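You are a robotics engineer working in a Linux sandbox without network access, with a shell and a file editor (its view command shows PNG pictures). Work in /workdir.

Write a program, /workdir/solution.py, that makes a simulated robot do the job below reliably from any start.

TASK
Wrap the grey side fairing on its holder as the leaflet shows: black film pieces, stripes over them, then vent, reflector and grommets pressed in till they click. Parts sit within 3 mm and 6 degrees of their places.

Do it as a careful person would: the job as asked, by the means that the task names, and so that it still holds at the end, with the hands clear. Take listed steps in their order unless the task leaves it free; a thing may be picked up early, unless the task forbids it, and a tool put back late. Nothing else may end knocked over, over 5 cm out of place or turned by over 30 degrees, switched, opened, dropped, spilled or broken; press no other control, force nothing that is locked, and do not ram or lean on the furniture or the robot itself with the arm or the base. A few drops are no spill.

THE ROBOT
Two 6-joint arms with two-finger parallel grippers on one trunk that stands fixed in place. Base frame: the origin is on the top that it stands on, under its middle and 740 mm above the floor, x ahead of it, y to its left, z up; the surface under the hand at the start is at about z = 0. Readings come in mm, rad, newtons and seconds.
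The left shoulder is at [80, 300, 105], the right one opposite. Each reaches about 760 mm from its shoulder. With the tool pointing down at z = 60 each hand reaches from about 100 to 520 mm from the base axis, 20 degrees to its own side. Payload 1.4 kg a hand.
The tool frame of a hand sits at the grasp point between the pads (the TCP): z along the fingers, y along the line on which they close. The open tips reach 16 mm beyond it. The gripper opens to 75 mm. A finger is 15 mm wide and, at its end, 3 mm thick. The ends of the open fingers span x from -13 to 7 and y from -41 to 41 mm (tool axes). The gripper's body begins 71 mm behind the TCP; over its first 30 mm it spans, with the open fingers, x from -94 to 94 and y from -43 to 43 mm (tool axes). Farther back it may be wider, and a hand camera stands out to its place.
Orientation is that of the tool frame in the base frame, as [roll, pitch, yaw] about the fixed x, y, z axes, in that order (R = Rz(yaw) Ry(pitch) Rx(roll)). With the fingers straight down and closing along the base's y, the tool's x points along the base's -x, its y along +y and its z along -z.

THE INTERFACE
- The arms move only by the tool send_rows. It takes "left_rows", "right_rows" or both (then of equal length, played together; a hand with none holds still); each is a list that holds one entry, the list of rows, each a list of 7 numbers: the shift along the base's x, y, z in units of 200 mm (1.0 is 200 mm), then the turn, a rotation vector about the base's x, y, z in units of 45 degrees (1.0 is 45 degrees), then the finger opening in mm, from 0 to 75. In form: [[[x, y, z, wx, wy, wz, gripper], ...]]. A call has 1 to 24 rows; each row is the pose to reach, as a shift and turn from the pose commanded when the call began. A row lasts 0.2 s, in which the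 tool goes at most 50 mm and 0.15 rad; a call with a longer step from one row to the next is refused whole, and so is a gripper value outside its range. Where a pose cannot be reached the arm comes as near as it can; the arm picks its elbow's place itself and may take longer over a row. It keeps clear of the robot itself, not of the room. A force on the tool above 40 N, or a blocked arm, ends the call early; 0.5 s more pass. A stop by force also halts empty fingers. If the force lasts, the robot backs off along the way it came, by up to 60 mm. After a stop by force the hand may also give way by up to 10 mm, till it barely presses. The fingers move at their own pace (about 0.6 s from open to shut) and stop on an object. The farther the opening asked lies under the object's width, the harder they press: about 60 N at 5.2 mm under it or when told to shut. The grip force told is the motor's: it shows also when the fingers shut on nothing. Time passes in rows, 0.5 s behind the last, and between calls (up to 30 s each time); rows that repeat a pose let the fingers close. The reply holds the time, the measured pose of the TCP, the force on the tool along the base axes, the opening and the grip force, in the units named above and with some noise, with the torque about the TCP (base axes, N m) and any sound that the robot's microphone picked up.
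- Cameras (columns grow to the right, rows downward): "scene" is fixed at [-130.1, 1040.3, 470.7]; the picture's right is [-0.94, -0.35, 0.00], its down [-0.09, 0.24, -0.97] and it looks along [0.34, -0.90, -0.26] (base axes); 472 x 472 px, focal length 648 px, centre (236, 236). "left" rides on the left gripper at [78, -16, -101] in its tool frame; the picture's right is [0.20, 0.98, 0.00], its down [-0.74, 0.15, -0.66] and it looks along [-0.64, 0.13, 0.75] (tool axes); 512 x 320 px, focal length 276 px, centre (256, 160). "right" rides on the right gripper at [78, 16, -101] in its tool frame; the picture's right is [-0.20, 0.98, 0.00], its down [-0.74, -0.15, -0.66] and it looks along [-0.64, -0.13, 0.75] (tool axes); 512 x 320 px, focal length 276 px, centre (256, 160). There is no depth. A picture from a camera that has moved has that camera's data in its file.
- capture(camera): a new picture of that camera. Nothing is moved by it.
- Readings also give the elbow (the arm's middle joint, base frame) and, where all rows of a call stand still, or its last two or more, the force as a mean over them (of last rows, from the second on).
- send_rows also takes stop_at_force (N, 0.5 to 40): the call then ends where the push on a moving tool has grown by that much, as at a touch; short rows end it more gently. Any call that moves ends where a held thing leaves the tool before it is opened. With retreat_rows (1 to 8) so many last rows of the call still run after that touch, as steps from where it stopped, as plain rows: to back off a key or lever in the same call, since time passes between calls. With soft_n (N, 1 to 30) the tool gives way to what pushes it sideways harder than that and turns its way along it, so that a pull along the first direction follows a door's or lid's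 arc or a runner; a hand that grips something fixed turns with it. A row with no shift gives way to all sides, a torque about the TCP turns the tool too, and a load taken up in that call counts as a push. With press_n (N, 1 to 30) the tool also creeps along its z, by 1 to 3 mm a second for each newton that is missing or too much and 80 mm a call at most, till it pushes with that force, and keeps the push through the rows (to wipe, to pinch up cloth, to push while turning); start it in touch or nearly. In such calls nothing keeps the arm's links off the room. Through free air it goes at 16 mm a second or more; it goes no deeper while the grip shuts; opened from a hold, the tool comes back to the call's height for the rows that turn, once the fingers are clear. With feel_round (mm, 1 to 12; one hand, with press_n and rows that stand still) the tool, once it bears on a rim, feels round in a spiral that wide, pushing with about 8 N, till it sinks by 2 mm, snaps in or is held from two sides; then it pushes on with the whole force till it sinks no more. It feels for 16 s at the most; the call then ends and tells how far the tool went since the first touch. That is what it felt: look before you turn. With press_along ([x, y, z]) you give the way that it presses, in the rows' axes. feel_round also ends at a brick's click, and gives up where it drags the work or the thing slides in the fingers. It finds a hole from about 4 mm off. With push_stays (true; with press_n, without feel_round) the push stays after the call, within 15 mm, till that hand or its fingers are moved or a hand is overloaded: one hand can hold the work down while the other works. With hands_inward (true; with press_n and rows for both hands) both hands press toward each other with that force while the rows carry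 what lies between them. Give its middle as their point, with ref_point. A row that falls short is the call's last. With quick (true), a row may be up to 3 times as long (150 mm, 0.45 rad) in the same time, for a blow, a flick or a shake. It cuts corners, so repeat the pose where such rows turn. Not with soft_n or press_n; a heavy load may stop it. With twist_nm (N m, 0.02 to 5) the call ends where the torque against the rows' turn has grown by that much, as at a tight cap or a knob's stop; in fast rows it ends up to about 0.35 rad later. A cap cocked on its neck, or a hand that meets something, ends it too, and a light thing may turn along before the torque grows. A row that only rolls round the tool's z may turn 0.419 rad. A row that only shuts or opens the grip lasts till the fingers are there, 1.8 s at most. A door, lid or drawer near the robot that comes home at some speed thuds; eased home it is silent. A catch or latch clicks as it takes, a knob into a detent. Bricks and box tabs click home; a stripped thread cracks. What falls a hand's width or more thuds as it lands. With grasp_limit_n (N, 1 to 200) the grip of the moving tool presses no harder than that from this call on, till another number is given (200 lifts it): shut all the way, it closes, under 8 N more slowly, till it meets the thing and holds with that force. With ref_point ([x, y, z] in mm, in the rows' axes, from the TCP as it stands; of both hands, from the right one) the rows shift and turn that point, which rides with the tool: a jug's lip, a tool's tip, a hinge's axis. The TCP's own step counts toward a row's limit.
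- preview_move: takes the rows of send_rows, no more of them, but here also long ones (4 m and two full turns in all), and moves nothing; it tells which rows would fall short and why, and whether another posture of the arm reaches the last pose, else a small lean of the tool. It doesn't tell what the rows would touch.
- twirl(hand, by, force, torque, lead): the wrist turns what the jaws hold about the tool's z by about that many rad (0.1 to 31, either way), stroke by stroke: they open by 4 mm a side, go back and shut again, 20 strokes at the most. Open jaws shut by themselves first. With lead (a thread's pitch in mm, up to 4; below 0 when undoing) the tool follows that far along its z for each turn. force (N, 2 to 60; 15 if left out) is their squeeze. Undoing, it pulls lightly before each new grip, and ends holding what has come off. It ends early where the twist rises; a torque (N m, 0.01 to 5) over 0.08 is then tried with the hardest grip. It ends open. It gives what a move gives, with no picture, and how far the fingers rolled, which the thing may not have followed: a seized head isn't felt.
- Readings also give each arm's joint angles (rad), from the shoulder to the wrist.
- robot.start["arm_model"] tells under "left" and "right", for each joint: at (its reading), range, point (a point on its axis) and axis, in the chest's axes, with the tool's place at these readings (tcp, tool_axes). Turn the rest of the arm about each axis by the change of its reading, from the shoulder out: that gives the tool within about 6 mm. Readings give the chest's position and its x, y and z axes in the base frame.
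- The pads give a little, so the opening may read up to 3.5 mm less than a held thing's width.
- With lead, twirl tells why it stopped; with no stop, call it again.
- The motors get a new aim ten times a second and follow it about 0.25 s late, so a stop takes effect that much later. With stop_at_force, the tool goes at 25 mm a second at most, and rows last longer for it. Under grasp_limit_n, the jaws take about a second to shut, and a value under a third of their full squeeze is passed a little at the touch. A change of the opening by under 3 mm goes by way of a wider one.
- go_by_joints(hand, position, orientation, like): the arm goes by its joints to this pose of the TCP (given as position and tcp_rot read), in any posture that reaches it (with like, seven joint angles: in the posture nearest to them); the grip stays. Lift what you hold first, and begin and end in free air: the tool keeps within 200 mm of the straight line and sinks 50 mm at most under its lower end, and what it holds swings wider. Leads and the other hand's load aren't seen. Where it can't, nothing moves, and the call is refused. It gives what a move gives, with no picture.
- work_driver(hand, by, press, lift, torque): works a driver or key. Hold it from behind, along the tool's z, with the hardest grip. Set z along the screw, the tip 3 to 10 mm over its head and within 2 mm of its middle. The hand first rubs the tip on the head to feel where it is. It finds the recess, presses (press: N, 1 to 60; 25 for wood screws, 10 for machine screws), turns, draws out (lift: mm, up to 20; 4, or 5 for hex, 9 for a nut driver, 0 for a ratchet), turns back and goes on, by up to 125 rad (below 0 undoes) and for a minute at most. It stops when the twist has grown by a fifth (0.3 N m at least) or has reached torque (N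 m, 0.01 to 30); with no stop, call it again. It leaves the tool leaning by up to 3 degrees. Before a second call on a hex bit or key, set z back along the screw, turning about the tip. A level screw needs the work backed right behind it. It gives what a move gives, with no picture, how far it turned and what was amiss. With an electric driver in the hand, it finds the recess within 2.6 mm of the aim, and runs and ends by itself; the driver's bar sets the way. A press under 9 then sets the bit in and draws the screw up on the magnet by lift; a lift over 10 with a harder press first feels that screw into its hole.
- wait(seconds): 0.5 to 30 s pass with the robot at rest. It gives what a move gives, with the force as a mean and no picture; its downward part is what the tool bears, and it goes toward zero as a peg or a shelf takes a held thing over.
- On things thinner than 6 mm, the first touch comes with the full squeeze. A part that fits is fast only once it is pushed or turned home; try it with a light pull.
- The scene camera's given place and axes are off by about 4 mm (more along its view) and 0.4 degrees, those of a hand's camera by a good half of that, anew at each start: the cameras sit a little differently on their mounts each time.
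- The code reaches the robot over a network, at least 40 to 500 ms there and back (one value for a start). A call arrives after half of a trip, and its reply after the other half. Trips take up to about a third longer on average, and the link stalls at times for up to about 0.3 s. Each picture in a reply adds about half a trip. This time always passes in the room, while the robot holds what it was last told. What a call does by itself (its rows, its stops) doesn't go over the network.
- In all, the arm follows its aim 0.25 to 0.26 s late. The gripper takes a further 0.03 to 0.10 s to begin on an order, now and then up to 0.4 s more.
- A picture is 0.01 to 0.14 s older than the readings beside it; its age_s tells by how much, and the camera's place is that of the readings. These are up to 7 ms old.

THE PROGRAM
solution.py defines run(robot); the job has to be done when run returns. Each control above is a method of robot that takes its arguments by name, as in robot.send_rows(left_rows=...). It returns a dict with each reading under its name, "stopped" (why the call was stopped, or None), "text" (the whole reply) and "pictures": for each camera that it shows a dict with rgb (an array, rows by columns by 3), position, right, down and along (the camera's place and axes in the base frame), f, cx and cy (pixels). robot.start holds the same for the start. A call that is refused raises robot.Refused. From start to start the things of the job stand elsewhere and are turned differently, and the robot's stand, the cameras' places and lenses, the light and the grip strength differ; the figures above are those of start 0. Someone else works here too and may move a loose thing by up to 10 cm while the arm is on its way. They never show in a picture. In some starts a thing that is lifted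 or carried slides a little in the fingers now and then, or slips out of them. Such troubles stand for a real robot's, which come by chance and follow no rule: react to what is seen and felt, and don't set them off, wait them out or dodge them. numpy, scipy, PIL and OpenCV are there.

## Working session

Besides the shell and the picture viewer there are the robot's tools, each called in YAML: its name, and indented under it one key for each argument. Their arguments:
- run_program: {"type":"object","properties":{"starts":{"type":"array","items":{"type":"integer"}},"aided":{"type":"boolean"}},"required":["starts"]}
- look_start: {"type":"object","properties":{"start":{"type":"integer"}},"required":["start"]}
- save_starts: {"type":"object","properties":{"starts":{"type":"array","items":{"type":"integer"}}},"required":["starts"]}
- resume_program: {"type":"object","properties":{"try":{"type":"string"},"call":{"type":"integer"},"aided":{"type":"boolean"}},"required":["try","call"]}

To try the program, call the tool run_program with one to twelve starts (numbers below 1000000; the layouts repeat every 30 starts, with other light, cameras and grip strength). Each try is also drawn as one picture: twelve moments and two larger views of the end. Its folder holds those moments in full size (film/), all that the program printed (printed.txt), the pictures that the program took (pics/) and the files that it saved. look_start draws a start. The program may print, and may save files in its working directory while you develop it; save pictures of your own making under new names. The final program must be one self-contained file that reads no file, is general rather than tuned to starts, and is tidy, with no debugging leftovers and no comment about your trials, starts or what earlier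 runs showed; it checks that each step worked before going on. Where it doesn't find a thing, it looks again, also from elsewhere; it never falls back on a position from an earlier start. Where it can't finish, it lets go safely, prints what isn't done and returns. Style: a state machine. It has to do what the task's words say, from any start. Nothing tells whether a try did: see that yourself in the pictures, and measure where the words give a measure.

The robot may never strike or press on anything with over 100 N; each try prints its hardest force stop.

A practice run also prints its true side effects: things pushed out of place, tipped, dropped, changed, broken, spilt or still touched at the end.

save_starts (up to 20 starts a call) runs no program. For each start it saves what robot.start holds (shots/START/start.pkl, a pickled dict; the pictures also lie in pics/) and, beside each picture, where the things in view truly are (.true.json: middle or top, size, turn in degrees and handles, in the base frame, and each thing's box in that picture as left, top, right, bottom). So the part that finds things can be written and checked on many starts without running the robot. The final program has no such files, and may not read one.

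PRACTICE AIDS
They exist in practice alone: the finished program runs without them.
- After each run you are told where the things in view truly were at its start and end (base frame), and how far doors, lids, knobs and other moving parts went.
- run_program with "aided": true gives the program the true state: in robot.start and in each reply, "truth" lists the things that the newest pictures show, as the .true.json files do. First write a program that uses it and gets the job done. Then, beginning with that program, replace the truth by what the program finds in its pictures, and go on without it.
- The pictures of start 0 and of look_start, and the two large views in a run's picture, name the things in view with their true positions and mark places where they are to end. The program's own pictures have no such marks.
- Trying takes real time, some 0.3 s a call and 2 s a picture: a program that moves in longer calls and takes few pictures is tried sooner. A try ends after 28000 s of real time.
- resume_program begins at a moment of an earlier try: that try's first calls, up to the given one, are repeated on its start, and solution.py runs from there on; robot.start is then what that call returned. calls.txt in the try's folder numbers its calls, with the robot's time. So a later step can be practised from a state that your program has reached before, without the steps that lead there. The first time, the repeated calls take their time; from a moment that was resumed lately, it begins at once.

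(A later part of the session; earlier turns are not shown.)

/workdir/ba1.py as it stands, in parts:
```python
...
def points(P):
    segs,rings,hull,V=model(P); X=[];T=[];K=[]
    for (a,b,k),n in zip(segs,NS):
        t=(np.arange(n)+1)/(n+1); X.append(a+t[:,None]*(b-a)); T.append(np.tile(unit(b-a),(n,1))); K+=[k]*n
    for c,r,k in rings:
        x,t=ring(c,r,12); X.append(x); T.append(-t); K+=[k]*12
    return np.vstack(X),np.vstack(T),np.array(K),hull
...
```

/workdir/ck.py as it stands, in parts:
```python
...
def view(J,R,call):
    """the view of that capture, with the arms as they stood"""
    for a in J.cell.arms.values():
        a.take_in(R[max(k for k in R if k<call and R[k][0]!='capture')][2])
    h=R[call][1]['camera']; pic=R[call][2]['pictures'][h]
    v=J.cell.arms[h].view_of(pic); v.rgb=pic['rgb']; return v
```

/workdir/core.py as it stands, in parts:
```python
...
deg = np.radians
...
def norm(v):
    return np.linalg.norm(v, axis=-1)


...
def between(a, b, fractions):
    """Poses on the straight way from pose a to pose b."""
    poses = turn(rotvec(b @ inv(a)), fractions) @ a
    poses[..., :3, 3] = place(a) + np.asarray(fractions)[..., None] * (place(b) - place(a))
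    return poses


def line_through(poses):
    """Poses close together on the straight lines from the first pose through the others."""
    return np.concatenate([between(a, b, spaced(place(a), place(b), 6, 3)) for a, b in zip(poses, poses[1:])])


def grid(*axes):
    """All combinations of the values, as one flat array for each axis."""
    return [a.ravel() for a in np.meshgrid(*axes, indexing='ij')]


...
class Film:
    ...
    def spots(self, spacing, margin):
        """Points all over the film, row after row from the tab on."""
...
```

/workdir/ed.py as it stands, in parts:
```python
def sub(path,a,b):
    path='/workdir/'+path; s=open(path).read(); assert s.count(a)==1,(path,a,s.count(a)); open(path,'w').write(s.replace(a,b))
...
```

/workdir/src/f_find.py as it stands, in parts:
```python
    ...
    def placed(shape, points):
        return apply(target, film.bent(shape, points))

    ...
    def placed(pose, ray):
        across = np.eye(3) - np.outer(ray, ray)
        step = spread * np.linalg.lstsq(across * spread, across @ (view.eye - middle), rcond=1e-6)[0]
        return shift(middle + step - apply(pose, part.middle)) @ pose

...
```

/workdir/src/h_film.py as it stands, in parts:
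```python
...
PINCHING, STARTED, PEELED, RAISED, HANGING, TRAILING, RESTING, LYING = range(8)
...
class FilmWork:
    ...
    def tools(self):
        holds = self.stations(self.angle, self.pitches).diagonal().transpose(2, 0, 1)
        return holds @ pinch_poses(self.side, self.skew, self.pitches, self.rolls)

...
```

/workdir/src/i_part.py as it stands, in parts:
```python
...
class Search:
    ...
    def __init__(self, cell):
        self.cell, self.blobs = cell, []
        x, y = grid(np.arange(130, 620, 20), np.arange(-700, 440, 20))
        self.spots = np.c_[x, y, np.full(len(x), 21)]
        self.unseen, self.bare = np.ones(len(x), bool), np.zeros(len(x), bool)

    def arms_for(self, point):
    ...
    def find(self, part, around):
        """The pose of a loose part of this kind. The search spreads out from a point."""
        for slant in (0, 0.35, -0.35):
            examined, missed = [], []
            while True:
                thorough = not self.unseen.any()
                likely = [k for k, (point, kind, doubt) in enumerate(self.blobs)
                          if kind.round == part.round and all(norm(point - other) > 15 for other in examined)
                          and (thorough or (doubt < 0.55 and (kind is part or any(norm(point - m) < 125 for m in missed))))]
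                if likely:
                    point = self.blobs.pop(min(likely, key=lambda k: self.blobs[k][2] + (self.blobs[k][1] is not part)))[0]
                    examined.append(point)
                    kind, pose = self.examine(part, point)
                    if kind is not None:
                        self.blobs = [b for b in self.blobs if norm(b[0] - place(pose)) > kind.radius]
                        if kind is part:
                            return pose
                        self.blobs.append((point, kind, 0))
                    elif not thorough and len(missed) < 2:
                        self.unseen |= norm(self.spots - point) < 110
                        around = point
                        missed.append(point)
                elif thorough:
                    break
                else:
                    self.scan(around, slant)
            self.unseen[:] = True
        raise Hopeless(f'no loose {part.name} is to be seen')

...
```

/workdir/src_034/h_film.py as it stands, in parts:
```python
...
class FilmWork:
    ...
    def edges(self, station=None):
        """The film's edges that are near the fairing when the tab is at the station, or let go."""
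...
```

```bash
cd /workdir && cat src/h_film.py
```

```text
# ------------------------------------------------------------------------------ sticking films

PITCHES, ROLLS = grid(deg(np.arange(10, 71, 5)), deg([0, -12, 12, -24, 24]))
SKEWS = deg(np.arange(-60, 61, 5))
BEFORE_TAB = shift(-24 * Z)
# As the fingers shut they draw back, so that the lower one lifts the tab's end on an arc of this radius.
SCOOP = 29
# A film is peeled at one of these angles to its liner.
PEEL_ANGLES = deg([70, 90])
ROCKING = deg([7, -7, 9, -9, 12, -12, 14, -14])
# The stations of the holding hand.
PINCHING, STARTED, PEELED, RAISED, HANGING, TRAILING, RESTING, LYING = range(8)
# The tab's heights at the last four, as shares of the way from resting to hanging free or to lying flat.
SHARES = (1, 0.5, 0, -1)
# A film comes in to land from this far above where it hangs free.
ALOFT = 16 * Z
CLINGING_SLOPE = deg(2.5)
# A film is pressed down with so many newtons, at spots this far apart.
PRESS, SPACING = 6, 12


def pinch_poses(side, skew, pitches, rolls):
    """The tool on a tab, in the film's axes: its pads slope down toward the film by the pitch."""
    return turn(Y, pitches) @ turn(X, rolls) @ turn(Z, skew) @ frame(np.zeros(3), side * Y, X)


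def pinch_opening(pitch):
    return 2 * SCOOP * np.sin(np.minimum(pitch + deg(15), deg(72)))


def scooping(side, skew, opening):
    """From the pinch to where the tool is when the fingers are that far open, in the tool's frame."""
    beyond = SCOOP - np.sqrt(SCOOP ** 2 - (opening / 2) ** 2) + 0.05 * opening
    return shift(np.multiply.outer(beyond, vec(-side * np.sin(skew), 0, np.cos(skew))))


def cheapest_chain(costs, changes):
    """Picks a column in each row of costs; changes[k, i, j] is the price of going on from column i to j."""
    total, choices = costs[0], []
    for row, change in zip(costs[1:], changes):
        options = total[:, None] + change
        choices.append(options.argmin(0))
        total = options.min(0) + row
    chain = [total.argmin()]
    for choice in reversed(choices):
        chain.append(choice[chain[-1]])
    return total.min(), chain[::-1]


class FilmWork:
    """The states that take one film from its liner to the fairing. Each returns the next state.

    One arm holds the film's tab. The other, the helper, watches it land and pins it down.
    """

    def __init__(self, cell, film):
        self.cell, self.film, self.name = cell, film, film.name
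        self.holder = cell.arms[film.hand]
        self.helper = self.holder.other
        self.angle = self.side = self.skew = self.pitches = self.rolls = None
        self.offset, self.share, self.looks = np.zeros(3), 1, 0
        self.fairing = self.shape = self.waiting = None
        self.on_liner = film.on_liner

    def begin(self):
        return self.approach

    def recovery(self, state):
        """The state to go on with after trouble in that state."""
        return {self.pinch: self.find_again, self.peel: self.find_again,
                self.land: self.lift, self.steer: self.lift}.get(state, state)

    def give_up(self, state):
        """Lays a film that hangs from the hand back on its liner, and lets go."""
        arm = self.holder
        if state in (self.carry, self.land, self.ease, self.steer, self.lift):
            tools = self.tools()
            self.bring(tools[RAISED])
            arm.glide(*tools[RAISED::-1], pace=10)
        arm.set_grip(AJAR)
        arm.glide(arm.tool @ BEFORE_TAB, pace=6)

    @property
    def target(self):
        return self.cell.fairing @ self.film.target

    @property
    def lying(self):
        """The film's pose on the fairing, as last seen."""
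        x, y, heading = self.shape[:3]
        return self.film.target @ shift([x, y, 0]) @ turn(Z, heading)

    # Planning.

    def natural(self, pitch, share):
        """The shape that the film should have at that height. Its far end trails in from beyond its place."""
        film = self.film
        height = np.interp(share, (-1, 0, 1), film.heights(pitch))
        ahead = (4 + 0.08 * film.free) * max(share, 0) + film.creep
        return np.r_[ahead, 0, 0, 0, film.droop(pitch, height)]

    def stations(self, angle, pitches):
        """The hold on the film at each station, for each pitch."""
        film = self.film
        tab = self.cell.blocks[film.hand] @ self.on_liner @ shift(film.hold)
        pinch = tab @ shift(film.hinge * ((1 - np.cos(pitches))[..., None] * X + np.sin(pitches)[..., None] * Z))
        slope = vec(1 - np.cos(angle), 0, np.sin(angle))
        peel = [tab @ shift(way) for way in (34 * slope, (film.free + 12) * slope, (film.free + 12) * slope + 16 * Z)]
        lay = [self.target @ shift([film.bent(self.natural(pitch, share), film.hold) + ALOFT * (share == 1)
                                    for pitch in pitches]) for share in SHARES]
        return np.array(np.broadcast_arrays(pinch, *peel, *lay))

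    def drawn_back(self, tools, pitches):
        """Where the holder may go when it has let go: back along the tab, straight or aslant."""
        return np.array([shift(apply(turn(Y, pitches), aside * Y - 22 * X) @ self.target[:3, :3].T) @ tools
                         for aside in (0, -12, 12)])

    def plan(self):
        """Chooses how the tab is pinched, and how the fingers lean at each station."""
        arm = self.holder
        liking = abs(PITCHES - deg(37)) / deg([10, 100, 100, 100, 60, 40, 20, 20])[:, None]
        liking[PINCHING] += np.where(PITCHES < deg(24), np.inf, np.maximum(PITCHES - deg(45), 0) / deg(2))
        liking += (ROLLS / deg(12)) ** 2 * vec(2, 1.5, 0.7, 0.2, 0.7, 1e9, 1e9, 1e9)[:, None]
        change = 2 * (PITCHES[:, None] - PITCHES) ** 2 + 2 * (ROLLS[:, None] - ROLLS) ** 2
        stations = {angle: self.stations(angle, PITCHES) for angle in PEEL_ANGLES}
        best = (1e9, None)
        for price, angle, skew, side in sorted(((skew / deg(25)) ** 2 + 6 * (angle != PEEL_ANGLES[0]), angle, skew, side)
                                               for angle in PEEL_ANGLES for skew in SKEWS for side in (1, -1)):
            if price > best[0]:
                break
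            tools = stations[angle] @ pinch_poses(side, skew, PITCHES, ROLLS)
            costs = liking + arm.strain(tools.reshape(-1, 4, 4), SHUT).reshape(liking.shape)
            for away in (scooping(side, skew, pinch_opening(PITCHES)), BEFORE_TAB):
                costs[PINCHING] += arm.strain(tools[PINCHING] @ away, pinch_opening(deg(35)))
            costs[LYING] += np.min([arm.strain(away, AJAR) for away in self.drawn_back(tools[LYING], PITCHES)], 0)
            for rock in ROCKING[2:4] if self.film.broad else ():
                rocked = stations[angle][PINCHING] @ shift(10 * Z) @ pinch_poses(side, skew, PITCHES, ROLLS + rock)
                costs[PINCHING] += np.minimum(arm.strain(rocked, SHUT), 8) / 2
            cost, chain = cheapest_chain(costs, change * vec(1, 1, 1, 1, 1, 3, 30)[:, None, None])
            if cost + price < best[0]:
                best = cost + price, (angle, side, skew, PITCHES[chain], ROLLS[chain])
        if best[1] is None:
            raise Trouble(f'the {arm.hand} arm cannot bring the {self.name} to its place')
        self.angle, self.side, self.skew, self.pitches, self.rolls = best[1]

    def tools(self):
        holds = self.stations(self.angle, self.pitches).diagonal().transpose(2, 0, 1)
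        return holds @ pinch_poses(self.side, self.skew, self.pitches, self.rolls)

    def attitude(self, share):
        return [np.interp(share, SHARES[::-1], angles[:RAISED:-1]) for angles in (self.pitches, self.rolls)]

    def expected(self, share):
        return self.natural(self.attitude(share)[0], share)

    def over_facet(self, share, away=0):
        """The holder's tool pose at that height over the facet, with all that has been corrected."""
        hold = self.film.bent(self.expected(share), self.film.hold) + self.offset + away
        return self.target @ shift(hold) @ pinch_poses(self.side, self.skew, *self.attitude(share))

    @property
    def aloft(self):
        """The holder's tool pose from which the film comes in to land."""
        return self.over_facet(1, ALOFT)

    # Taking the film.

    def see_block(self, spread):
        """Brings the block's pose up to date with the holder's camera; tells whether it was found."""
        arm, cell = self.holder, self.cell
        fit = fit_block(arm.snap(), cell.blocks[arm.hand], cell.films_on(arm.hand), spread)
        if fit is not None:
            cell.set_block(arm.hand, fit.pose)
        return fit is not None

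    def approach(self):
        """Brings the open fingers before the tab, and makes sure where it is."""
        self.cell.park(self.helper)
        for _ in range(3):
            self.plan()
            self.holder.travel(self.tools()[PINCHING] @ BEFORE_TAB, pinch_opening(self.pitches[PINCHING]), rest=2)
            if self.see_block(2 * NEARLY_KNOWN):
                return self.pinch
            self.cell.find_block(self.holder)
        raise Trouble(f'the {self.name} is not to be seen on its liner')

    def pinch(self):
        arm = self.holder
        arm.glide(self.tools()[PINCHING] @ shift(-20 * Z), self.tools()[PINCHING], pace=8, rest=2)
        self.see_block(NEARLY_KNOWN)
        pinch = self.tools()[PINCHING]
        way = pinch @ scooping(self.side, self.skew, np.linspace(arm.grip, 4, 11))
        arm.glide(way[0], pace=5, rest=2)
        arm.play(arm.solve(way[1:]), 4, gradually=True)
        arm.settle(pinch, 1.2, 2)
        arm.set_grip(SHUT)
        return self.peel

    def rock_loose(self, tool):
        """Rocks the tab from side to side under a light pull, for a harder one would tip the block."""
        arm, pads = self.holder, pinch_poses(self.side, self.skew, 0, 0)
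        for angle in ROCKING:
            rocked = tool @ inv(pads) @ turn(X, angle) @ pads
            if np.isfinite(arm.strain(rocked[None], SHUT)[0]):
                arm.follow(arm.solve(rocked[None]), pace=10, rest=1, in_air=False)
                if norm(arm.lag()) < 3:
                    return True
        return False

    def peel(self):
        """Lifts the plate behind the tab straight up first, for pushed along itself it would jam."""
        arm, tools = self.holder, self.tools()
        upward = shift(self.cell.blocks[arm.hand][:3, :3] @ vec(4, 0, 11))
        lifted = upward @ tools[PINCHING]
        way = np.vstack([line_through([tools[PINCHING], lifted]), between(lifted, tools[STARTED], np.arange(1, 11) / 10),
                         line_through(tools[STARTED:RAISED + 1])])
        for part in np.split(way, [3, 4, 5, 6, 8, 10, 13, 16]):
            arm.follow(arm.solve(part), pace=6 if len(part) <= 3 else 10, in_air=False)
            if norm(arm.lag()) > 5.5 and np.isfinite(arm.strain(part[-1:], SHUT)[0]):
                if not self.rock_loose(part[-1]) and norm(arm.lag()) > 16:
                    arm.glide(tools[PINCHING], pace=4, in_air=False)
                    self.let_go(tools[PINCHING] @ BEFORE_TAB)
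                    raise Trouble(f'the {self.name} does not come off its liner')
        view = arm.snap().without(apply(arm.tool, self.hanging(self.film.plates())), 5)
        points = apply(self.on_liner, self.film.spots(4, 3))
        points = apply(self.cell.blocks[arm.hand], points[points[:, 0] > LINER[0, 0] + 3])
        points = points[view.shows(points)]
        if len(points) > 5 and (whiteness(*view.colours(view.project(points))) > 0).mean() < 0.45:
            raise Trouble(f'the {self.name} is still on its liner')
        return self.carry

    def find_again(self):
        """Sees how the film lies on its liner after it was missed or lost."""
        view, block = self.cell.find_block(self.holder)
        edges = Edges.polygon(self.film.outline, self.film.kind, 3)
        x, y, heading = grid([0, -12, 12], [0, -12, 12], deg([0, -12, 12]))
        fit = max((Fit([view], lambda v, pose: edges, guess, (8, 8, 0.01, 1e-4, 1e-4, 0.15), (10, 7, 5, 3, 2))
                   for guess in block @ self.on_liner @ shift(np.c_[x, y, 0 * x]) @ turn(Z, heading)),
                  key=lambda fit: fit.found)
        if fit.share < 0.55:
            raise Trouble(f'the {self.name} is not on its liner')
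        self.on_liner = inv(block) @ fit.pose
        return self.approach

    def hanging(self, points):
        """Where points of the film are, in the tool's frame, when it hangs from the raised hand."""
        film, pitch = self.film, self.pitches[RAISED]
        shape = np.r_[0, 0, 0, 0, film.droop(pitch)]
        return apply(inv(pinch_poses(self.side, self.skew, pitch, self.rolls[RAISED])),
                     film.bent(shape, points) - film.bent(shape, film.hold))

    def bring(self, tool):
        with self.holder.carrying(self.hanging(np.outer(self.film.joints[1:], X)), 8):
            self.holder.travel(tool, pace=25, rest=4)

    def carry(self):
        arm = self.holder
        self.bring(self.aloft)
        self.cell.sight_fairing(arm, self.bare(arm.snap(), self.expected(1), ALOFT))
        return self.land

    # Putting it in its place.

    def bare(self, view, shape, away=0):
        """The view without what the film covers when it has that shape."""
        return view.without(apply(self.target, self.film.bent(shape, self.film.plates()) + away), 6)

    def measure(self, view, expected):
        """Sees which shape the film has on the fairing; tells whether it was found."""
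        film, cell = self.film, self.cell
        fit = fit_fairing(self.bare(view, expected), self.fairing, cell.done, 2 * NEARLY_KNOWN, (7, 5, 3, 2, 2))
        if fit is not None:
            self.fairing = fit.pose
        elif self.fairing is cell.fairing:
            return False
        shape = fit_film(view, film, self.fairing @ film.target, expected)
        if shape is not None:
            self.shape = shape
        return shape is not None

    def watch(self, *shapes):
        """Finds a place from where the helper sees the film in these shapes; tells whether it has the first."""
        film, target = self.film, self.target
        outline = Edges.polygon(film.outline, film.kind, 10).points
        points = np.vstack([apply(target, film.bent(shape, outline[outline[:, 0] > film.held + 6]) + 2 * Z)
                            for shape in shapes])
        for aside in (0.15 * X, 0.6 * X, -0.3 * X, 0.15 * X - 0.5 * target[:3, 0]):
            view = self.helper.look_at(points, 200, aside - 0.45 * target[:3, 0] - target[:3, 2])
            self.fairing = self.cell.fairing
            if view is not None and self.measure(view, shapes[0]):
                return True
        return False

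    def land(self):
        """Trails the film's far end onto the fairing."""
        self.share, self.looks, self.shape = 0.35, 0, None
        way = [self.aloft, *map(self.over_facet, (1, 0.9, 0.75, 0.55, self.share))]
        self.holder.claim = list(self.holder.solve(np.array([way[0], self.over_facet(0), self.over_facet(-1)])))
        self.holder.glide(*way, pace=8, rest=2, in_air=False)
        return self.ease if self.film.broad else self.steer

    def ease(self):
        """Peeling leaves a broad film bent at the fingertips. It settles on the fairing as they ease."""
        self.holder.set_grip(3)
        self.holder.set_grip(SHUT)
        return self.steer

    def lift(self):
        """Lifts the film off the fairing, to land it anew."""
        self.holder.glide(*map(self.over_facet, (0.55, 0.75, 0.9, 1)), self.aloft, pace=8, rest=2)
        return self.land

    def tab_astray(self, expected):
        return self.film.bent(self.shape, self.film.hold) - self.film.bent(expected, self.film.hold)

    def steer(self):
        """Slides the film's far end about until the helper sees that the film will lie in its place."""
        expected = self.expected(self.share)
        if not (self.shape is not None and self.measure(self.helper.snap(), expected)
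                or self.watch(expected, self.expected(-1))):
            raise Trouble(f'the {self.name} is not to be seen on the fairing')
        astray, heading = self.shape[:2] - expected[:2], self.shape[2]
        if self.share == 0 and max(norm(astray), abs(heading) / deg(1.8)) < 0.7 + 0.07 * self.looks:
            return self.lower
        self.looks += 1
        if self.looks > 30:
            raise Trouble(f'the {self.name} will not go to its place')
        self.offset[:2] -= astray * (1 if norm(astray) > 4 or self.share else 0.6)
        self.offset[2] = np.clip(self.offset[2] - 0.5 * self.tab_astray(expected)[2], -4, 4)
        if abs(heading) > deg(0.9):
            self.turn_hand(-heading, expected)
        if norm(astray) < 4 and abs(heading) < deg(3 + 0.1 * self.looks):
            self.share = 0
        # Coming from above each time takes up the joints' play in the way that the last descent will.
        _, resting, hanging = self.film.heights(self.pitches[RESTING])
        above = self.over_facet(min(self.share + 7 / (hanging - resting), 0.7))
        self.holder.glide(above, self.over_facet(self.share), pace=5, rest=2, in_air=False)
        return self.steer

    def lower(self):
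        """Lets the film down step by step. Its far end is steered till it clings; then the tab follows it."""
        lying, resting, _ = self.film.heights(self.pitches[RESTING])
        drop = 4.5 if self.shape[-1] > CLINGING_SLOPE else 22
        shares = np.linspace(self.share, max(self.share - drop / (resting - lying), -1), 4)[1:]
        self.share, expected = shares[-1], self.expected(shares[-1])
        self.holder.glide(*map(self.over_facet, shares), pace=5, rest=2, in_air=False)
        if not self.measure(self.helper.snap(), expected):
            self.shape = np.r_[self.shape[:3], expected[3:]]
        if self.share == -1:
            return self.pin
        self.offset -= self.tab_astray(np.r_[self.shape[:3], expected[3:]]) * (0.4, 0.4, 0.5)
        if self.shape[-1] > CLINGING_SLOPE:
            self.offset[:2] -= 0.8 * (self.shape[:2] - expected[:2])
        self.offset[2] = np.clip(self.offset[2], -4, 4)
        return self.lower

    def turn_hand(self, angle, shape):
        """Turns the film about its middle, as far as the holder can follow, if need be at another pitch."""
        skew, offset, pitches, pitch = self.skew, self.offset, self.pitches, shape[4]
        ahead, down = self.film.line(shape[4:])[-1]
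        for part, tilt in itertools.product((0.7, 0.35, 0), deg([0, 5, -5, 10, -10])):
            self.skew, self.pitches = skew + part * angle / np.cos(pitch), np.clip(pitches + tilt, *PITCHES[[0, -1]])
            self.offset = offset - part * angle * (ahead + down * np.tan(pitch) - self.film.length / 2) * Y
            tools = np.array([self.over_facet(share) for share in (0.35, 0, -1)])
            if part == 0 or np.isfinite(self.holder.strain(tools, SHUT, ('fairing',))).all():
                break

    # Sticking it down.

    def fingertips_on(self, arm, spots):
        """Free tool poses that set the shut fingertips on these spots of the film, or None."""
        lying = self.cell.fairing @ self.lying
        return arm.fingertips_on(apply(lying, spots), lying[:3, 2])

    def dab(self, arm, tools):
        """Presses the film down at each of the tool poses, and stays pressing at the last."""
        normal = self.target[:3, 2]
        arm.travel(hovering(tools[0], normal), SHUT)
        arm.glide(shift(9 * normal) @ tools[0], pace=8, rest=1)
        arm.settle(shift(8 * normal) @ tools[0], 1.3, 3)
        pecks = arm.pecks(tools, normal, PRESS)
        for _ in range(len(pecks) + 2):
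            some, last = pecks[:3], len(pecks) <= 3
            if arm.play(some.reshape(-1, 6)[:-2 if last else None], in_air=False):
                if last and -arm.lag() @ normal > 3:
                    return
                pecks = pecks[-1:] if last else pecks[3:]
        raise Trouble(f'the {self.name} was not pressed down')

    def lift_off(self, arm, tool):
        normal = self.target[:3, 2]
        arm.glide(tool, shift(6 * normal) @ tool, hovering(tool, normal), pace=10, rest=1)

    def pin_poses(self):
        """The helper's poses for pressing down as much of the film's far end as it reaches, or None."""
        film = self.film
        xs = film.length / 2 - np.arange(9, max(0.3 * film.free, 19), 9)
        spots = np.c_[xs, [np.mean(film.span(x)) for x in xs], 0 * xs]
        reached = (self.fingertips_on(self.helper, spots[:count]) for count in range(len(xs), 0, -1))
        return next((tools for tools in reached if tools is not None), None)

    def pin(self):
        """The helper presses the film's far end down, and stays there while the holder lets go."""
        holder = self.holder
        aways = self.drawn_back(self.over_facet(-1), self.pitches[LYING])
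        away = aways[holder.strain(aways, AJAR).argmin()]
        holder.claim = [holder.solve(away)]
        tools = self.pin_poses()
        if tools is None:
            raise Trouble(f'the {self.helper.hand} arm cannot reach the {self.name}')
        self.dab(self.helper, tools)
        self.let_go(away)
        holder.claim = []
        self.lift_off(self.helper, tools[-1])
        self.waiting = [self.film.spots(SPACING, 4.5)[::-1]]
        return self.smooth

    def let_go(self, away):
        self.holder.set_grip(AJAR)
        self.holder.glide(away, pace=6, in_air=False)

    def smooth(self):
        """Presses the film down, from its far end to its tab, as much of it as one arm reaches."""
        spots = self.waiting[0]
        for arm in (self.helper, self.holder):
            self.cell.park(arm.other)
            tools = self.fingertips_on(arm, spots)
            if tools is not None:
                self.dab(arm, tools)
                self.lift_off(arm, tools[-1])
                del self.waiting[0]
                return self.smooth if self.waiting else self.check
        if len(spots) < 2:
            raise Trouble(f'neither arm can press the {self.name} down')
        self.waiting[:1] = np.array_split(spots, 2)
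        return self.smooth

    def check(self):
        self.cell.park(self.holder)
        if not self.watch(0 * self.shape):
            self.cell.faults.append(f'the {self.name} was laid, but could not be checked')
        elif norm(self.shape[:2]) > TOLERANCE or abs(self.shape[2]) > TURN_TOLERANCE:
            self.cell.faults.append(f'the {self.name} lies {norm(self.shape[:2]):.1f} mm and '
                                    f'{np.degrees(abs(self.shape[2])):.0f} degrees off its place')
        self.cell.done[self.name] = self.lying
        return None
```

```bash
cd /workdir && awk 'length>120 {print FILENAME":"FNR": "$0}' src/*.py; cat build.py; cat smoke.py | head -40
```

```text
src/f_find.py:68:         border = border[(border.points[:, 0] > -80) | (abs(border.points[:, 1] - (low + high) / 2) > (high - low) / 2 + 3)]
src/f_find.py:106:             points, along, outward = (placed(shape, edges.points + 0.3 * way) for way in (0, edges.along, edges.outward))
src/f_find.py:157:     evidence = (2 * np.dstack([black, orange, np.maximum(black, orange * part.lens)]) - 1) * (view.covered == 0)[..., None]
src/h_film.py:127:         for price, angle, skew, side in sorted(((skew / deg(25)) ** 2 + 6 * (angle != PEEL_ANGLES[0]), angle, skew, side)
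src/h_film.py:215:         way = np.vstack([line_through([tools[PINCHING], lifted]), between(lifted, tools[STARTED], np.arange(1, 11) / 10),
src/i_part.py:112:                           and (thorough or (doubt < 0.55 and (kind is part or any(norm(point - m) < 125 for m in missed))))]
src/i_part.py:114:                     point = self.blobs.pop(min(likely, key=lambda k: self.blobs[k][2] + (self.blobs[k][1] is not part)))[0]
"""build.py [final | dev x_foo.py [RUN CALL]]"""
import glob,sys
src=''.join(open(f).read() for f in sorted(glob.glob('/workdir/src/*.py'))).rstrip()+'\n'
open('/workdir/core.py','w').write(src)
a=sys.argv
if len(a)>1:
    res=f'RESUME={(a[3],int(a[4])) if len(a)>4 else None}\n'
    open('/workdir/solution.py','w').write(src if a[1]=='final' else src+'\n\n'+res+open('/workdir/hook.py').read()+'\n'+open(a[2]).read())
"""plays a recorded run's replies to solution.py (open loop) to catch plain errors"""
import os,sys,runpy,pickle,tempfile
R=pickle.load(open('/workdir/runs/%s/rec.pkl'%(sys.argv[1] if len(sys.argv)>1 else '055_start30'),'rb')); N=int(sys.argv[2]) if len(sys.argv)>2 else 12
class Stop(BaseException): pass
class Robot:
    class Refused(Exception): pass
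    start=R[0][2]; k=0
    def __getattr__(s,name):
        def call(**kw):
            s.k+=1
            if s.k>N or R[s.k][0]!=name: raise Stop
            return R[s.k][2]
        return call
d=tempfile.mkdtemp(suffix='_start0'); os.chdir(d); r=Robot()
try: runpy.run_path('/workdir/solution.py')['run'](r)
except Stop: print('smoke ok after',r.k,'calls')
```

```bash
cd /workdir && sed -n 62,70p src/f_find.py; echo ...; sed -n 100,110p src/f_find.py; echo ...; sed -n 152,160p src/f_find.py; grep -n "class Bench" -A48 src/d_things.py
```

```text
def fit_block(view, guess, films, spread=FREE, reaches=(10, 7, 5, 3, 2, 2)):
    """The pose of a liner block that bears these films, or None."""
    border = Edges.polygon(LINER, BRIGHT, 4)
    several = []
    for film in films:
        low, high = film.span(-83 - film.on_liner[0, 3]) + film.on_liner[1, 3]
        border = border[(border.points[:, 0] > -80) | (abs(border.points[:, 1] - (low + high) / 2) > (high - low) / 2 + 3)]
        edges = Edges.polygon(film.outline, film.kind, 3).at(film.on_liner)
        several.append(edges[edges.points[:, 0] > -80])
...

    def fitted(shape):
        for reach in (10, 7, 5, 3, 2, 2):
            edges = flat[view.shows(placed(shape, flat.points))]
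            if len(edges) < 20:
                return 0, 0, shape
            points, along, outward = (placed(shape, edges.points + 0.3 * way) for way in (0, edges.along, edges.outward))
            seen = Edges(points, unit(along - points), unit(outward - points), edges.kinds)
            normal, misses, found = search_edges(view, seen, reach)
            moved = view.project(np.array([placed(shape + step, edges.points) for step in 1e-3 * np.eye(len(shape))]))
            rates = 1e3 * ((moved - view.project(points)) * normal).sum(-1).T
...
    scale = 1.2 * view.focal / view.depth(near)
    half, wander = int(part.radius / 1.2) + 4, int(reach / 1.2)
    cells = np.arange(-half - wander, half + wander + 1)
    centre = view.project(near)
    black, orange = part_colours(view)
    evidence = (2 * np.dstack([black, orange, np.maximum(black, orange * part.lens)]) - 1) * (view.covered == 0)[..., None]
    evidence[[0, -1]] = evidence[:, [0, -1]] = 0
    patch = sample(evidence.astype(np.float32), centre + scale * np.dstack(np.meshgrid(cells, cells)))
    scores, rays = [], []
```

```bash
cd /workdir && cp -r src src_069 && cat > e70.py <<'EOF'
from ed import sub
sub('src/f_find.py','''        border = border[(border.points[:, 0] > -80) | (abs(border.points[:, 1] - (low + high) / 2) > (high - low) / 2 + 3)]
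''','''        beside = abs(border.points[:, 1] - (low + high) / 2) > (high - low) / 2 + 3
        border = border[(border.points[:, 0] > -80) | beside]
''')
sub('src/f_find.py','''            points, along, outward = (placed(shape, edges.points + 0.3 * way) for way in (0, edges.along, edges.outward))
''','''            points, along, outward = (placed(shape, edges.points + 0.3 * way)
                                      for way in (0, edges.along, edges.outward))
''')
sub('src/f_find.py','''    evidence = (2 * np.dstack([black, orange, np.maximum(black, orange * part.lens)]) - 1) * (view.covered == 0)[..., None]
''','''    colours = np.dstack([black, orange, np.maximum(black, orange * part.lens)])
    evidence = (2 * colours - 1) * (view.covered == 0)[..., None]
''')
sub('src/h_film.py','''        for price, angle, skew, side in sorted(((skew / deg(25)) ** 2 + 6 * (angle != PEEL_ANGLES[0]), angle, skew, side)
                                               for angle in PEEL_ANGLES for skew in SKEWS for side in (1, -1)):
''','''        choices = [((skew / deg(25)) ** 2 + 6 * (angle != PEEL_ANGLES[0]), angle, skew, side)
                   for angle in PEEL_ANGLES for skew in SKEWS for side in (1, -1)]
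        for price, angle, skew, side in sorted(choices):
''')
sub('src/h_film.py','''        way = np.vstack([line_through([tools[PINCHING], lifted]), between(lifted, tools[STARTED], np.arange(1, 11) / 10),
''','''        way = np.vstack([line_through([tools[PINCHING], lifted]),
                         between(lifted, tools[STARTED], np.arange(1, 11) / 10),
''')
sub('src/i_part.py','''                likely = [k for k, (point, kind, doubt) in enumerate(self.blobs)
                          if kind.round == part.round and all(norm(point - other) > 15 for other in examined)
                          and (thorough or (doubt < 0.55 and (kind is part or any(norm(point - m) < 125 for m in missed))))]
                if likely:
                    point = self.blobs.pop(min(likely, key=lambda k: self.blobs[k][2] + (self.blobs[k][1] is not part)))[0]
''','''                likely = [(doubt + (kind is not part), k) for k, (point, kind, doubt) in enumerate(self.blobs)
                          if kind.round == part.round and all(norm(point - other) > 15 for other in examined)
                          and (thorough or doubt < 0.55
                               and (kind is part or any(norm(point - other) < 125 for other in missed)))]
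                if likely:
                    point = self.blobs.pop(min(likely)[1])[0]
''')
sub('src/i_part.py','''        x, y = grid(np.arange(130, 620, 20), np.arange(-700, 440, 20))
        self.spots = np.c_[x, y, np.full(len(x), 21)]
        self.unseen, self.bare = np.ones(len(x), bool), np.zeros(len(x), bool)
''','''        x, y = grid(np.arange(50, 620, 20), np.arange(-700, 440, 20))
        before_robot = x > 120
        self.spots = np.c_[x, y, np.full(len(x), 21)]
        self.spots = self.spots[before_robot | ((abs(y) > 70) & (abs(y) < 190))]
        self.unseen, self.bare = self.spots[:, 0] > 120, np.zeros(len(self.spots), bool)
''')
EOF
grep -n "class Bench" -A52 src/*.py | cut -d- -f3- | head -80; grep -n "VAGUE =" src/*.py
```

```text
src/e_robot.py:393:class Bench:
    """What stands on the bench, as far as it is known."""

    def __init__(self):
        self.solids = {'bench': Solid([(0, 0, 1, 0)]), 'pole': Solid.box((-200, -60, 0), (55, 60, 900)),
                       'unknown': Solid([(0, 0, 1, 125)]), 'clutter': Solid([(0, 0, 1, 24)]),
                       'back': Solid([(-0.92, 0, 0.39, -480)])}

    def distance(self, points, but=()):
        return np.min([solid.distance(points) for name, solid in self.solids.items() if name not in but], 0)

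    def hides(self, points, eye, but=()):
        return np.any([solid.hides(points, eye) for name, solid in self.solids.items() if name not in but], 0)

    def blank_out(self, view, level):
        """Covers in the view what stands above the level, and the arms' feet."""
        pixels = np.dstack(np.meshgrid(np.arange(2, WIDTH, 4), np.arange(2, HEIGHT, 4)))
        hidden = self.hides(view.on_level(pixels, level), view.eye, VAGUE)
        view.covered |= cv2.dilate(np.kron(hidden, np.ones((4, 4))).astype(np.uint8), np.ones((5, 5)))
        view.cover([shoulder(hand) + corners((-45, -105, -105), (45, 105, -100)) for hand in SIDE], 3)
        return view

    def set_fairing(self, pose):
        """Enters the fairing and the fixtures round its holder."""
        for name, solid in (('fairing', FAIRING), ('holder', Solid.box((-148, -94, 0), (148, 94, 20))),
                            ('board', Solid.box((-156, 129, 0), (134, 185, 16))),
                            ('back', Solid([(0, -0.87, 0.5, -213)])),
                            ('rack', Solid.box((458, -75, 0), (600, 210, 20))),
                            ('panels', Solid([*Solid.box((462, -5, 0), (531, 155, 125)).planes, (0, -0.57, 0.82, 43)])),
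                            ('sign', Solid.box((560, -62, 0), (580, 196, 80))),
                            ('rolls', Solid.box((250, 300, 0), (700, 500, 450)))):
            self.solids[name] = solid.at(pose)

    def set_block(self, hand, pose):
        self.solids[hand + ' block'] = Solid.box(BLOCK * (-1, -1, 0), BLOCK).at(pose)


class Calibration:
    """Finds the errors of both arms, and where the fairing is, from all fits to the fairing."""

    def __init__(self, arms):
        self.arms, self.sightings, self.fairing = arms, {arm: [] for arm in arms}, None

    def add(self, arm, view, fit):
        noise = np.diag(np.r_[[0.6] * 3, [deg(0.2)] * 3] ** 2)
        trust = np.linalg.cholesky(np.linalg.inv(np.linalg.inv(fit.info + 1e-4 * np.eye(6)) + noise)).T
        self.sightings[arm].append((view.q, inv(fit.pose) @ view.camera, trust))
        if self.fairing is None:
            self.fairing = frame(place(fit.pose) * (1, 1, 0), fit.pose[:3, 0], Z)
        for _ in range(3):
            self.improve()

    def improve(self):
src/e_robot.py:5:VAGUE = ('unknown', 'clutter')
```

```bash
cd /workdir && python3 - <<'EOF'
s=open('e70.py').read()
s=s.replace('''        before_robot = x > 120
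        self.spots = np.c_[x, y, np.full(len(x), 21)]
        self.spots = self.spots[before_robot | ((abs(y) > 70) & (abs(y) < 190))]
        self.unseen, self.bare = self.spots[:, 0] > 120, np.zeros(len(self.spots), bool)
''','''        self.spots = np.c_[x, y, np.full(len(x), 21)]
        # The strip between the arms' feet is only looked at for a part that has gone missing.
        self.unseen, self.bare = x > 120, np.zeros(len(x), bool)
''')
open('e70.py','w').write(s)
EOF
python3 e70.py && python3 build.py final && python3 smoke.py && awk 'length>120' solution.py | wc -l && python3 -m pyflakes solution.py 2>&1 | head; python3 ck.py 2>&1 | tail -5; cat src/e_robot.py | sed -n 1,392p
```

```text
smoke ok after 13 calls
0
python3.13: No module named pyflakes
# --------------------------------------------------------------------------------- the robot

SHUT, AJAR, WIDE = 0, 8, 75
# Solids that only stand for things that may be there.
VAGUE = ('unknown', 'clutter')
DEAD_BAND = deg(0.2)
STIFFNESS = vec(80, 80, 80, 10, 10, 10)
# How far an arm's errors may go: joint zeros, joint sag per N m, and shift and tilt of base and camera.
ERROR_SPREAD = np.r_[deg([1.5, 2, 3, 3, 3, 4]), deg([0.001, 0.3, 0.4, 1, 1.5, 1]),
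                     6, 6, 4, deg([0.6, 0.8, 0.001]), 0.01, 0.01, 0.01, deg([0.25] * 3)]


class Trouble(Exception):
    """A step did not work."""


class Hopeless(Trouble):
    """A step did not work, and trying it again is of no use."""


def camera_pose(picture):
    return frame(vec(*picture['position']), vec(*picture['right']), vec(*picture['along']))


def hovering(tool, normal):
    """From where the fingertips come down on a surface, and where they go afterwards."""
    return shift(9 * normal) @ tool @ shift(-15 * Z)


def first_that(costs, works, limit=600):
    """Index of the cheapest candidate for which works(indices) is true, or None."""
    order = np.argsort(costs)[:limit]
    order = order[np.isfinite(costs[order])]
    for begin in range(0, len(order), 24):
        batch = order[begin:begin + 24]
        good = works(batch)
        if good.any():
            return batch[good.argmax()]
    return None


def shortest_way(stops, free):
    """Some of the stops, from the first to the second, such that free(a, b) holds for each leg; or None."""
    costs = norm(stops[:, None] - stops) ** 2
    checked = functools.lru_cache(None)(lambda a, b: free(stops[a], stops[b]))
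    for _ in range(150):
        following = dijkstra(costs, indices=1, return_predecessors=True)[1]
        if following[0] < 0:
            break
        chain = [0]
        while chain[-1] != 1:
            chain.append(following[chain[-1]])
        blocked = [(a, b) for a, b in zip(chain, chain[1:]) if not checked(a, b)]
        for a, b in blocked:
            costs[a, b] = costs[b, a] = np.inf
        if not blocked:
            way = [0]
            while way[-1] != 1:
                way.append(next(b for b in chain[::-1] if checked(way[-1], b)))
            return stops[way]
    return None


def gap(centres, radii, others, other_radii):
    """The least distance between two sets of balls, with some allowance."""
    squares = ((centres ** 2).sum(-1)[..., None] + (others ** 2).sum(-1)[..., None, :]
               - 2 * centres @ np.swapaxes(others, -1, -2))
    return (np.sqrt(np.maximum(squares, 0)) - radii[:, None] - other_radii).min((-1, -2)) - 5


class Arm:
    """One arm. Joint angles q are always the motors' readings; tool poses are the true ones."""

    def __init__(self, robot, hand, bench):
        self.robot, self.hand, self.bench = robot, hand, bench
        self.errors = np.zeros(len(ERROR_SPREAD))
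        self.other = None
        self.load, self.claim, self.heard = np.zeros((0, 4)), [], ''
        self.take_in(robot.start)
        self.aim, self.grip = self.tcp, self.opening
        picture = robot.start['pictures'][hand]
        self.told_mount = self.mount = TIP_TO_TCP @ inv(self.tcp) @ camera_pose(picture)
        self.focal, self.wood = picture['f'], WOOD * np.median(picture['rgb'])
        self.random = np.random.default_rng(0)

    def take_in(self, reply):
        self.reply = reply
        self.tcp = shift(reply[self.hand + '_position'])
        self.tcp[:3, :3] = Rotation.from_euler('xyz', reply[self.hand + '_tcp_rot']).as_matrix()
        self.q = joints_for(self.hand, self.tcp @ inv(TIP_TO_TCP))
        self.opening = reply[self.hand + '_opening']
        self.force = vec(*reply[self.hand + '_ft_force'])

    # Where the arm truly is.

    def _bend(self, q, errors):
        return errors[..., :6] + errors[..., 6:12] * gravity_torques(self.hand, q)

    def _base(self, errors):
        foot = shift(shoulder(self.hand) * (1, 1, 0))
        return foot @ nudge(errors[..., 12:18]) @ inv(foot)

    def links(self, q, errors=None):
        errors = self.errors if errors is None else errors
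        base = self._base(errors)
        return [base @ link for link in link_poses(self.hand, q + self._bend(q, errors))]

    def camera(self, q, errors=None):
        errors = self.errors if errors is None else errors
        return self.links(q, errors)[-1] @ nudge(errors[..., 18:]) @ self.mount

    @property
    def tool(self):
        return self.links(self.q)[-1]

    def solve(self, tool):
        q = bent = joints_for(self.hand, inv(self._base(self.errors)) @ tool)
        for _ in range(3):
            q = bent - self._bend(q, self.errors)
        return q

    # What is in the way.

    def balls(self, q, opening, shape=gripper_balls):
        """Centres and radii of balls that cover the arm, the gripper and what it holds."""
        links = self.links(q)
        hand = np.vstack([shape(self.hand, opening), self.load])
        centres = [apply(links[int(link)], centre)[..., None, :]
                   for link, centre in zip(ARM_BALLS[:, 0], ARM_BALLS[:, 1:4])]
        return np.concatenate(centres + [apply(links[-1], hand[:, :3])], -2), np.r_[ARM_BALLS[:, 4], hand[:, 3]]

    def room(self, q, opening=None, touching=(), alone=False):
        """How far the arm stays from everything but the named things, for each row of q."""
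        opening = self.grip if opening is None else opening
        centres, radii = self.balls(q, opening)
        room = (self.bench.distance(centres, touching) - radii)[:, 1:].min(-1)
        centres, radii = self.balls(q, opening, gripper_bulk)
        hand = centres[:, WRIST_BALL:], radii[WRIST_BALL:]
        room = np.minimum(room, gap(*hand, centres[:, :3], radii[:3]))
        room = np.minimum(room, gap(*hand, shoulder(self.hand) + FOOT_BALLS[:, :3], FOOT_BALLS[:, 3]))
        if not alone:
            others, sizes = self.other.balls(np.vstack([self.other.q, *self.other.claim]), self.other.opening,
                                             gripper_bulk)
            room = np.minimum(room, gap(centres, radii, others.reshape(-1, 3), np.tile(sizes, len(others))))
        return np.where(joint_room(q) > 0.012, room, -np.inf)

    def choose(self, tools, costs, margin, opening=None, touching=()):
        """The cheapest of these tool poses that is in reach and free, or None."""
        q = self.solve(tools)
        slack = joint_room(q)
        costs = np.where(slack > 0.04, costs + np.maximum(0.2 - slack, 0) * 5, np.inf)
        best = first_that(costs, lambda i: self.room(q[i], opening, touching) > margin)
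        return None if best is None else tools[best]

    def first_in_reach(self, tools):
        """The first of these tool poses that is in reach, or else the last."""
        return tools[np.argmax(np.r_[joint_room(self.solve(tools[:-1])) > 0.015, True])]

    def strain(self, tools, opening, touching=(), brushing=1.5):
        """What speaks against each tool pose when the other arm is away; inf if it is not possible."""
        q = self.solve(tools)
        slack, room = joint_room(q), np.full(len(q), -np.inf)
        fine = slack > 0.02
        if fine.any():
            room[fine] = self.room(q[fine], opening, touching, alone=True)
        tight = 12 * np.maximum(0.15 - slack, 0) + np.maximum(4 - room, 0) / 3 + 4 * np.maximum(1 - room, 0)
        return np.where(room > -brushing, tight, np.inf)

    def route(self, goal, opening):
        """Joint angles along a free way to the goal."""
        def leg(a, b):
            return a + spaced(a, b, 0.06)[:, None] * (b - a)

        def free(a, b):
            q = leg(a, b)
            from_ends = np.minimum(norm(q - self.q), norm(q - goal))
            return (self.room(q, opening) > np.minimum(least + 3.3 * margin * from_ends, margin)).all()

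        ends = self.room(np.array([self.q, goal]), opening)
        least = min(ends[np.isfinite(ends)], default=0) - 1
        for margin in (12, 9, 5):
            if free(self.q, goal):
                return leg(self.q, goal)
            stops = self.q + self.random.uniform(-0.3, 1.3, (900, 1)).clip(0, 1) * (goal - self.q)
            stops += self.random.normal(0, 1, stops.shape) * self.random.uniform(0.04, 0.55, (len(stops), 1))
            way = shortest_way(np.vstack([self.q, goal, stops[self.room(stops, opening) > margin + 2]]), free)
            if way is not None:
                return np.vstack([leg(a, b) for a, b in zip(way, way[1:])])
        raise Trouble(f'the {self.hand} arm finds no free way')

    # Moving.

    def send(self, tcps, grip, gradually=False, **options):
        """Plays TCP poses as the motors count them; tells whether all of them were played."""
        rows = []
        for a, b in zip([self.aim, *tcps], tcps):
            length = max(norm(place(b) - place(a)) / 48, norm(rotvec(b @ inv(a))) / 0.145)
            rows.extend(between(a, b, spaced([0], [length], 1)))
        grips = np.linspace(self.grip if gradually else grip, grip, len(rows) + 1)[1:].clip(SHUT, WIDE)
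        for begin in range(0, len(rows), 24):
            part = np.array(rows[begin:begin + 24])
            steps = np.c_[(place(part) - place(self.aim)) / 200, rotvec(part @ inv(self.aim)) / deg(45),
                          grips[begin:begin + 24]]
            reply = self.robot.send_rows(**{self.hand + '_rows': [steps.tolist()]}, **options)
            self.take_in(reply)
            self.other.take_in(reply)
            self.aim, self.grip = part[-1], steps[-1, 6]
            self.heard += str(reply.get('heard', ''))
            if reply['stopped'] or 'out of reach' in reply['text']:
                self.aim = self.tcp
                return False
        return True

    def play(self, path, grip=None, in_air=True, **options):
        """Goes through these joint angles, a row for each, leading each joint by its dead band."""
        if joint_room(path).min() < -0.1:
            raise Trouble(f'a pose is out of reach of the {self.hand} arm')
        lead, previous = self._lead()
        rows = []
        for q in np.clip(path, JOINT_LOW, JOINT_HIGH):
            lead, previous = np.clip(lead + 3 * (q - previous), -DEAD_BAND, DEAD_BAND), q
            rows.append(q + lead)
        tcps = link_poses(self.hand, np.array(rows))[-1] @ TIP_TO_TCP
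        done = self.send(tcps, self.grip if grip is None else grip, **options)
        if done and in_air:
            reached = link_poses(self.hand, self.q + lead)[-1] @ TIP_TO_TCP
            miss = norm(place(reached) - place(self.aim))
            self.aim = between(self.aim, reached, 0.5 if miss < 6 else min(12 / miss, 1.0))
        return done

    def _lead(self):
        """How far the command leads the joints now, and where it means them to be."""
        command = joints_for(self.hand, self.aim @ inv(TIP_TO_TCP))
        lead = np.clip(command - self.q, -DEAD_BAND, DEAD_BAND)
        return lead, command - lead

    def follow(self, path, pace=40, rest=0, **options):
        """Goes through these joint angles at pace mm a row, and rests for some rows."""
        path = np.vstack([self._lead()[1], path])
        tcps = link_poses(self.hand, path)[-1] @ TIP_TO_TCP
        steps = np.maximum(norm(np.diff(place(tcps), axis=0)) / pace,
                           norm(rotvec(tcps[1:] @ inv(tcps[:-1]))) / min(0.12, pace / 200))
        clock = np.r_[0, np.cumsum(steps + 1e-6)]
        ticks = np.r_[spaced([0], clock[-1:], 1), np.ones(rest)] * clock[-1]
        return self.play(np.stack([np.interp(ticks, clock, angles) for angles in path.T], 1), **options)

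    def glide(self, *tools, **options):
        """Goes in straight lines through the tool poses."""
        return self.follow(self.solve(line_through([self.tool, *tools])), **options)

    def travel(self, tool, grip=None, **options):
        """Goes to the tool pose by a free way."""
        widest = max(self.opening, self.grip if grip is None else grip)
        if not self.follow(self.route(self.solve(tool), widest), grip=grip, **options):
            raise Trouble(f'the {self.hand} arm was stopped on its way')

    def settle(self, tool, within, tries=4):
        """Corrects the tool's place until it is that near to the pose."""
        for _ in range(tries):
            if norm(place(self.tool) - place(tool)) < within:
                break
            self.glide(tool, pace=5, rest=2)

    def set_grip(self, grip, **options):
        """Opens or shuts the fingers; a stop halts them, so they are then told again."""
        for _ in range(3):
            if self.send([self.aim] * 2, grip, **options):
                break

    @contextlib.contextmanager
    def carrying(self, points, radius=0):
        """Counts balls round these points of the tool's frame as a part of the arm."""
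        self.load = np.c_[points, np.full(len(points), radius)]
        try:
            yield
        finally:
            self.load = np.zeros((0, 4))

    # Looking.

    def view_of(self, picture):
        rgb = picture['rgb'].astype(np.float32)
        wood = wood_colour(rgb)
        self.wood = self.wood if wood is None else wood
        q = joints_for(self.hand, camera_pose(picture) @ inv(self.told_mount))
        view = View(rgb, self.wood, self.focal, self.camera(q))
        view.q, view.tool, view.opening = q, self.links(q)[-1], self.opening
        view.cover([apply(view.tool, p) for p in finger_pieces(self.opening) + [corners(*GRIPPER_BODY)]], 5)
        other = self.other
        view.cover([apply(other.tool, p) for p in finger_pieces(other.opening)], 5)
        centres, radii = other.balls(other.q, other.opening)
        ball = unit(corners(-np.ones(3), np.ones(3)))
        ball = 1.1 * np.vstack([ball, np.eye(3), -np.eye(3)])
        view.cover([c + r * ball for c, r in zip(centres, radii) if r > 10], 2)
        return view

    def snap(self):
        return self.view_of(self.robot.capture(camera=self.hand)['pictures'][self.hand])

    def hides(self, points, eyes):
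        """Which points this arm hides from each of the eyes."""
        centres, radii = self.balls(self.q, self.opening)
        sight = (eyes[:, None] - points)[:, :, None]
        off = centres - points[:, None]
        along = np.clip((off * sight).sum(-1) / (sight ** 2).sum(-1), 0, 1)
        return (norm(off - along[..., None] * sight) < radii + 4).any(-1)

    def viewpoint(self, points, distance, toward, grip, wrist=(0, 0), stiffness=0.3):
        """A free tool pose from which the camera, looking about toward, sees the points best."""
        target = points.mean(0)
        away, around = (a[7:] for a in grid(deg([0, 10, 20, 32, 45]), deg(np.arange(0, 360, 45))))
        axes = frame(np.zeros(3), vec(0.3, 0.9, 0.1), toward) @ turn(Z, around) @ turn(X, away)
        eyes = target - distance * axes[:, :3, 2]
        hidden = self.bench.hides(points, eyes[:, None], VAGUE) | self.other.hides(points, eyes)
        which, roll, scale, row = grid(np.flatnonzero(hidden.mean(1) < 0.5), deg(np.arange(0, 360, 15)),
                                       (1, 0.87, 0.75, 1.2), (65, 110))
        ray = frame(np.zeros(3), X, np.c_[0 * row, row - HEIGHT / 2, 0 * row + self.focal])
        eyes = target + scale[:, None] * (eyes[which] - target)
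        cameras = shift(eyes) @ axes[which] @ turn(Z, roll) @ inv(ray)
        blank = View(np.zeros((1, 1, 3)), WOOD, self.focal, self.mount)
        blank.cover(finger_pieces(grip) + [corners(*GRIPPER_BODY)], 10)
        tools = cameras @ inv(self.mount)
        missed = (hidden[which] | ~blank.shows(apply(inv(tools), points), 20)).mean(1)
        q = joints_for(self.hand, tools)
        costs = (8 * missed + away[which] / deg(20) + 6 * abs(scale - 1)
                 + stiffness * (2 * abs(q[:, 4] - wrist[0]) + abs(q[:, 5] - wrist[1])))
        return self.choose(tools, np.where(missed < 0.5, costs, np.inf), 12, grip)

    def look_at(self, points, distance, toward, grip=WIDE, **options):
        """Goes to such a viewpoint and takes a picture; None if there is none."""
        tool = self.viewpoint(points, distance, toward, grip, **options)
        if tool is None:
            return None
        self.travel(tool, grip, rest=2)
        return self.snap()

    # Pressing.

    def fingertips_on(self, points, normal):
        """Free tool poses that set the shut fingertips on these points of a surface, or None."""
        lean, around, roll = grid(deg([0, 15, 30, 45, 58, 68]), *[deg(np.arange(0, 360, 15))] * 2)
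        attitude = frame(np.zeros(3), X, -normal) @ turn(Z, around) @ turn(Y, -lean) @ turn(Z, roll)
        tip, shaft = (apply(attitude, corners((x0, -y, z), (x1, y, z))) for z, x0, x1, _, y in FINGER[:2])
        bearing = np.exp(-tip @ normal / 0.5)
        attitude = shift(-np.einsum('nk,nkc->nc', bearing, tip) / bearing.sum(1)[:, None]) @ attitude
        outer = points[np.unique(np.r_[points[:, :2].argmin(0), points[:, :2].argmax(0)])]
        touching = shift(outer + 3 * normal)[:, None] @ attitude
        q = self.solve(np.concatenate([touching, hovering(touching, normal)]))
        slack = joint_room(q).min(0)
        costs = lean / deg(15) + 5 * np.maximum(0.3 - slack, 0) + 0.15 * norm(q[0] - self.q)
        tip_first = (shaft @ normal).min(1) > (tip @ normal).min(1) + 5

        def works(chosen):
            room = self.room(q[:, chosen].reshape(-1, 6), SHUT, ('fairing', 'clutter'))
            return room.reshape(len(q), -1).min(0) > 5

        best = first_that(np.where((slack > 0.11) & tip_first, costs, np.inf), works, len(costs))
        return None if best is None else shift(points) @ attitude[best]

    def push(self, force, rows=3):
        """Pushes with this force on what the tool touches; with no force, just stops pushing."""
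        return self.play(np.tile(self.q + self.give(self.q, force), (rows, 1)), in_air=False)

    def shove(self, tool, way, height):
        """Comes down to the tool pose with shut fingers, and pushes sideways till they have gone that way."""
        self.set_grip(SHUT)
        self.travel(shift(height * Z) @ tool, rest=2)
        self.glide(tool, pace=8, rest=2)
        for share in np.arange(0.7, 2.6, 0.17):
            self.follow(self.solve(shift(share * way) @ tool)[None], pace=5, rest=2, in_air=False)
            if (place(self.tool) - place(tool) - way) @ way > 0:
                break
        self.glide(tool, shift(height * Z) @ tool, pace=10)

    def give(self, q, force):
        """How far the command must lie beyond the joint angles for the fingertips to exert the force."""
        links = self.links(q)
        levers = [np.cross(link[..., :3, :3] @ axis, place(links[-1]) - place(link))
                  for link, axis in zip(links, JOINT_AXES)]
        return np.stack(levers, -1).swapaxes(-1, -2) @ force / 1000 / STIFFNESS

    def pecks(self, tools, normal, force):
        """For each tool pose on a surface, the joint angles of rows that press there and lift off again."""
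        above, touching = (self.solve(shift(height * normal) @ tools) for height in (7, 1.5))
        pressing = [touching + self.give(touching, -share * force * normal) for share in (0.3, 1, 1)]
        return np.stack([above, touching, *pressing, touching, above], 1)

    def lag(self):
        """How far the fingertips are held back from where the command would bring them."""
        return place(self.links(self._lead()[1])[-1]) - place(self.tool)
```

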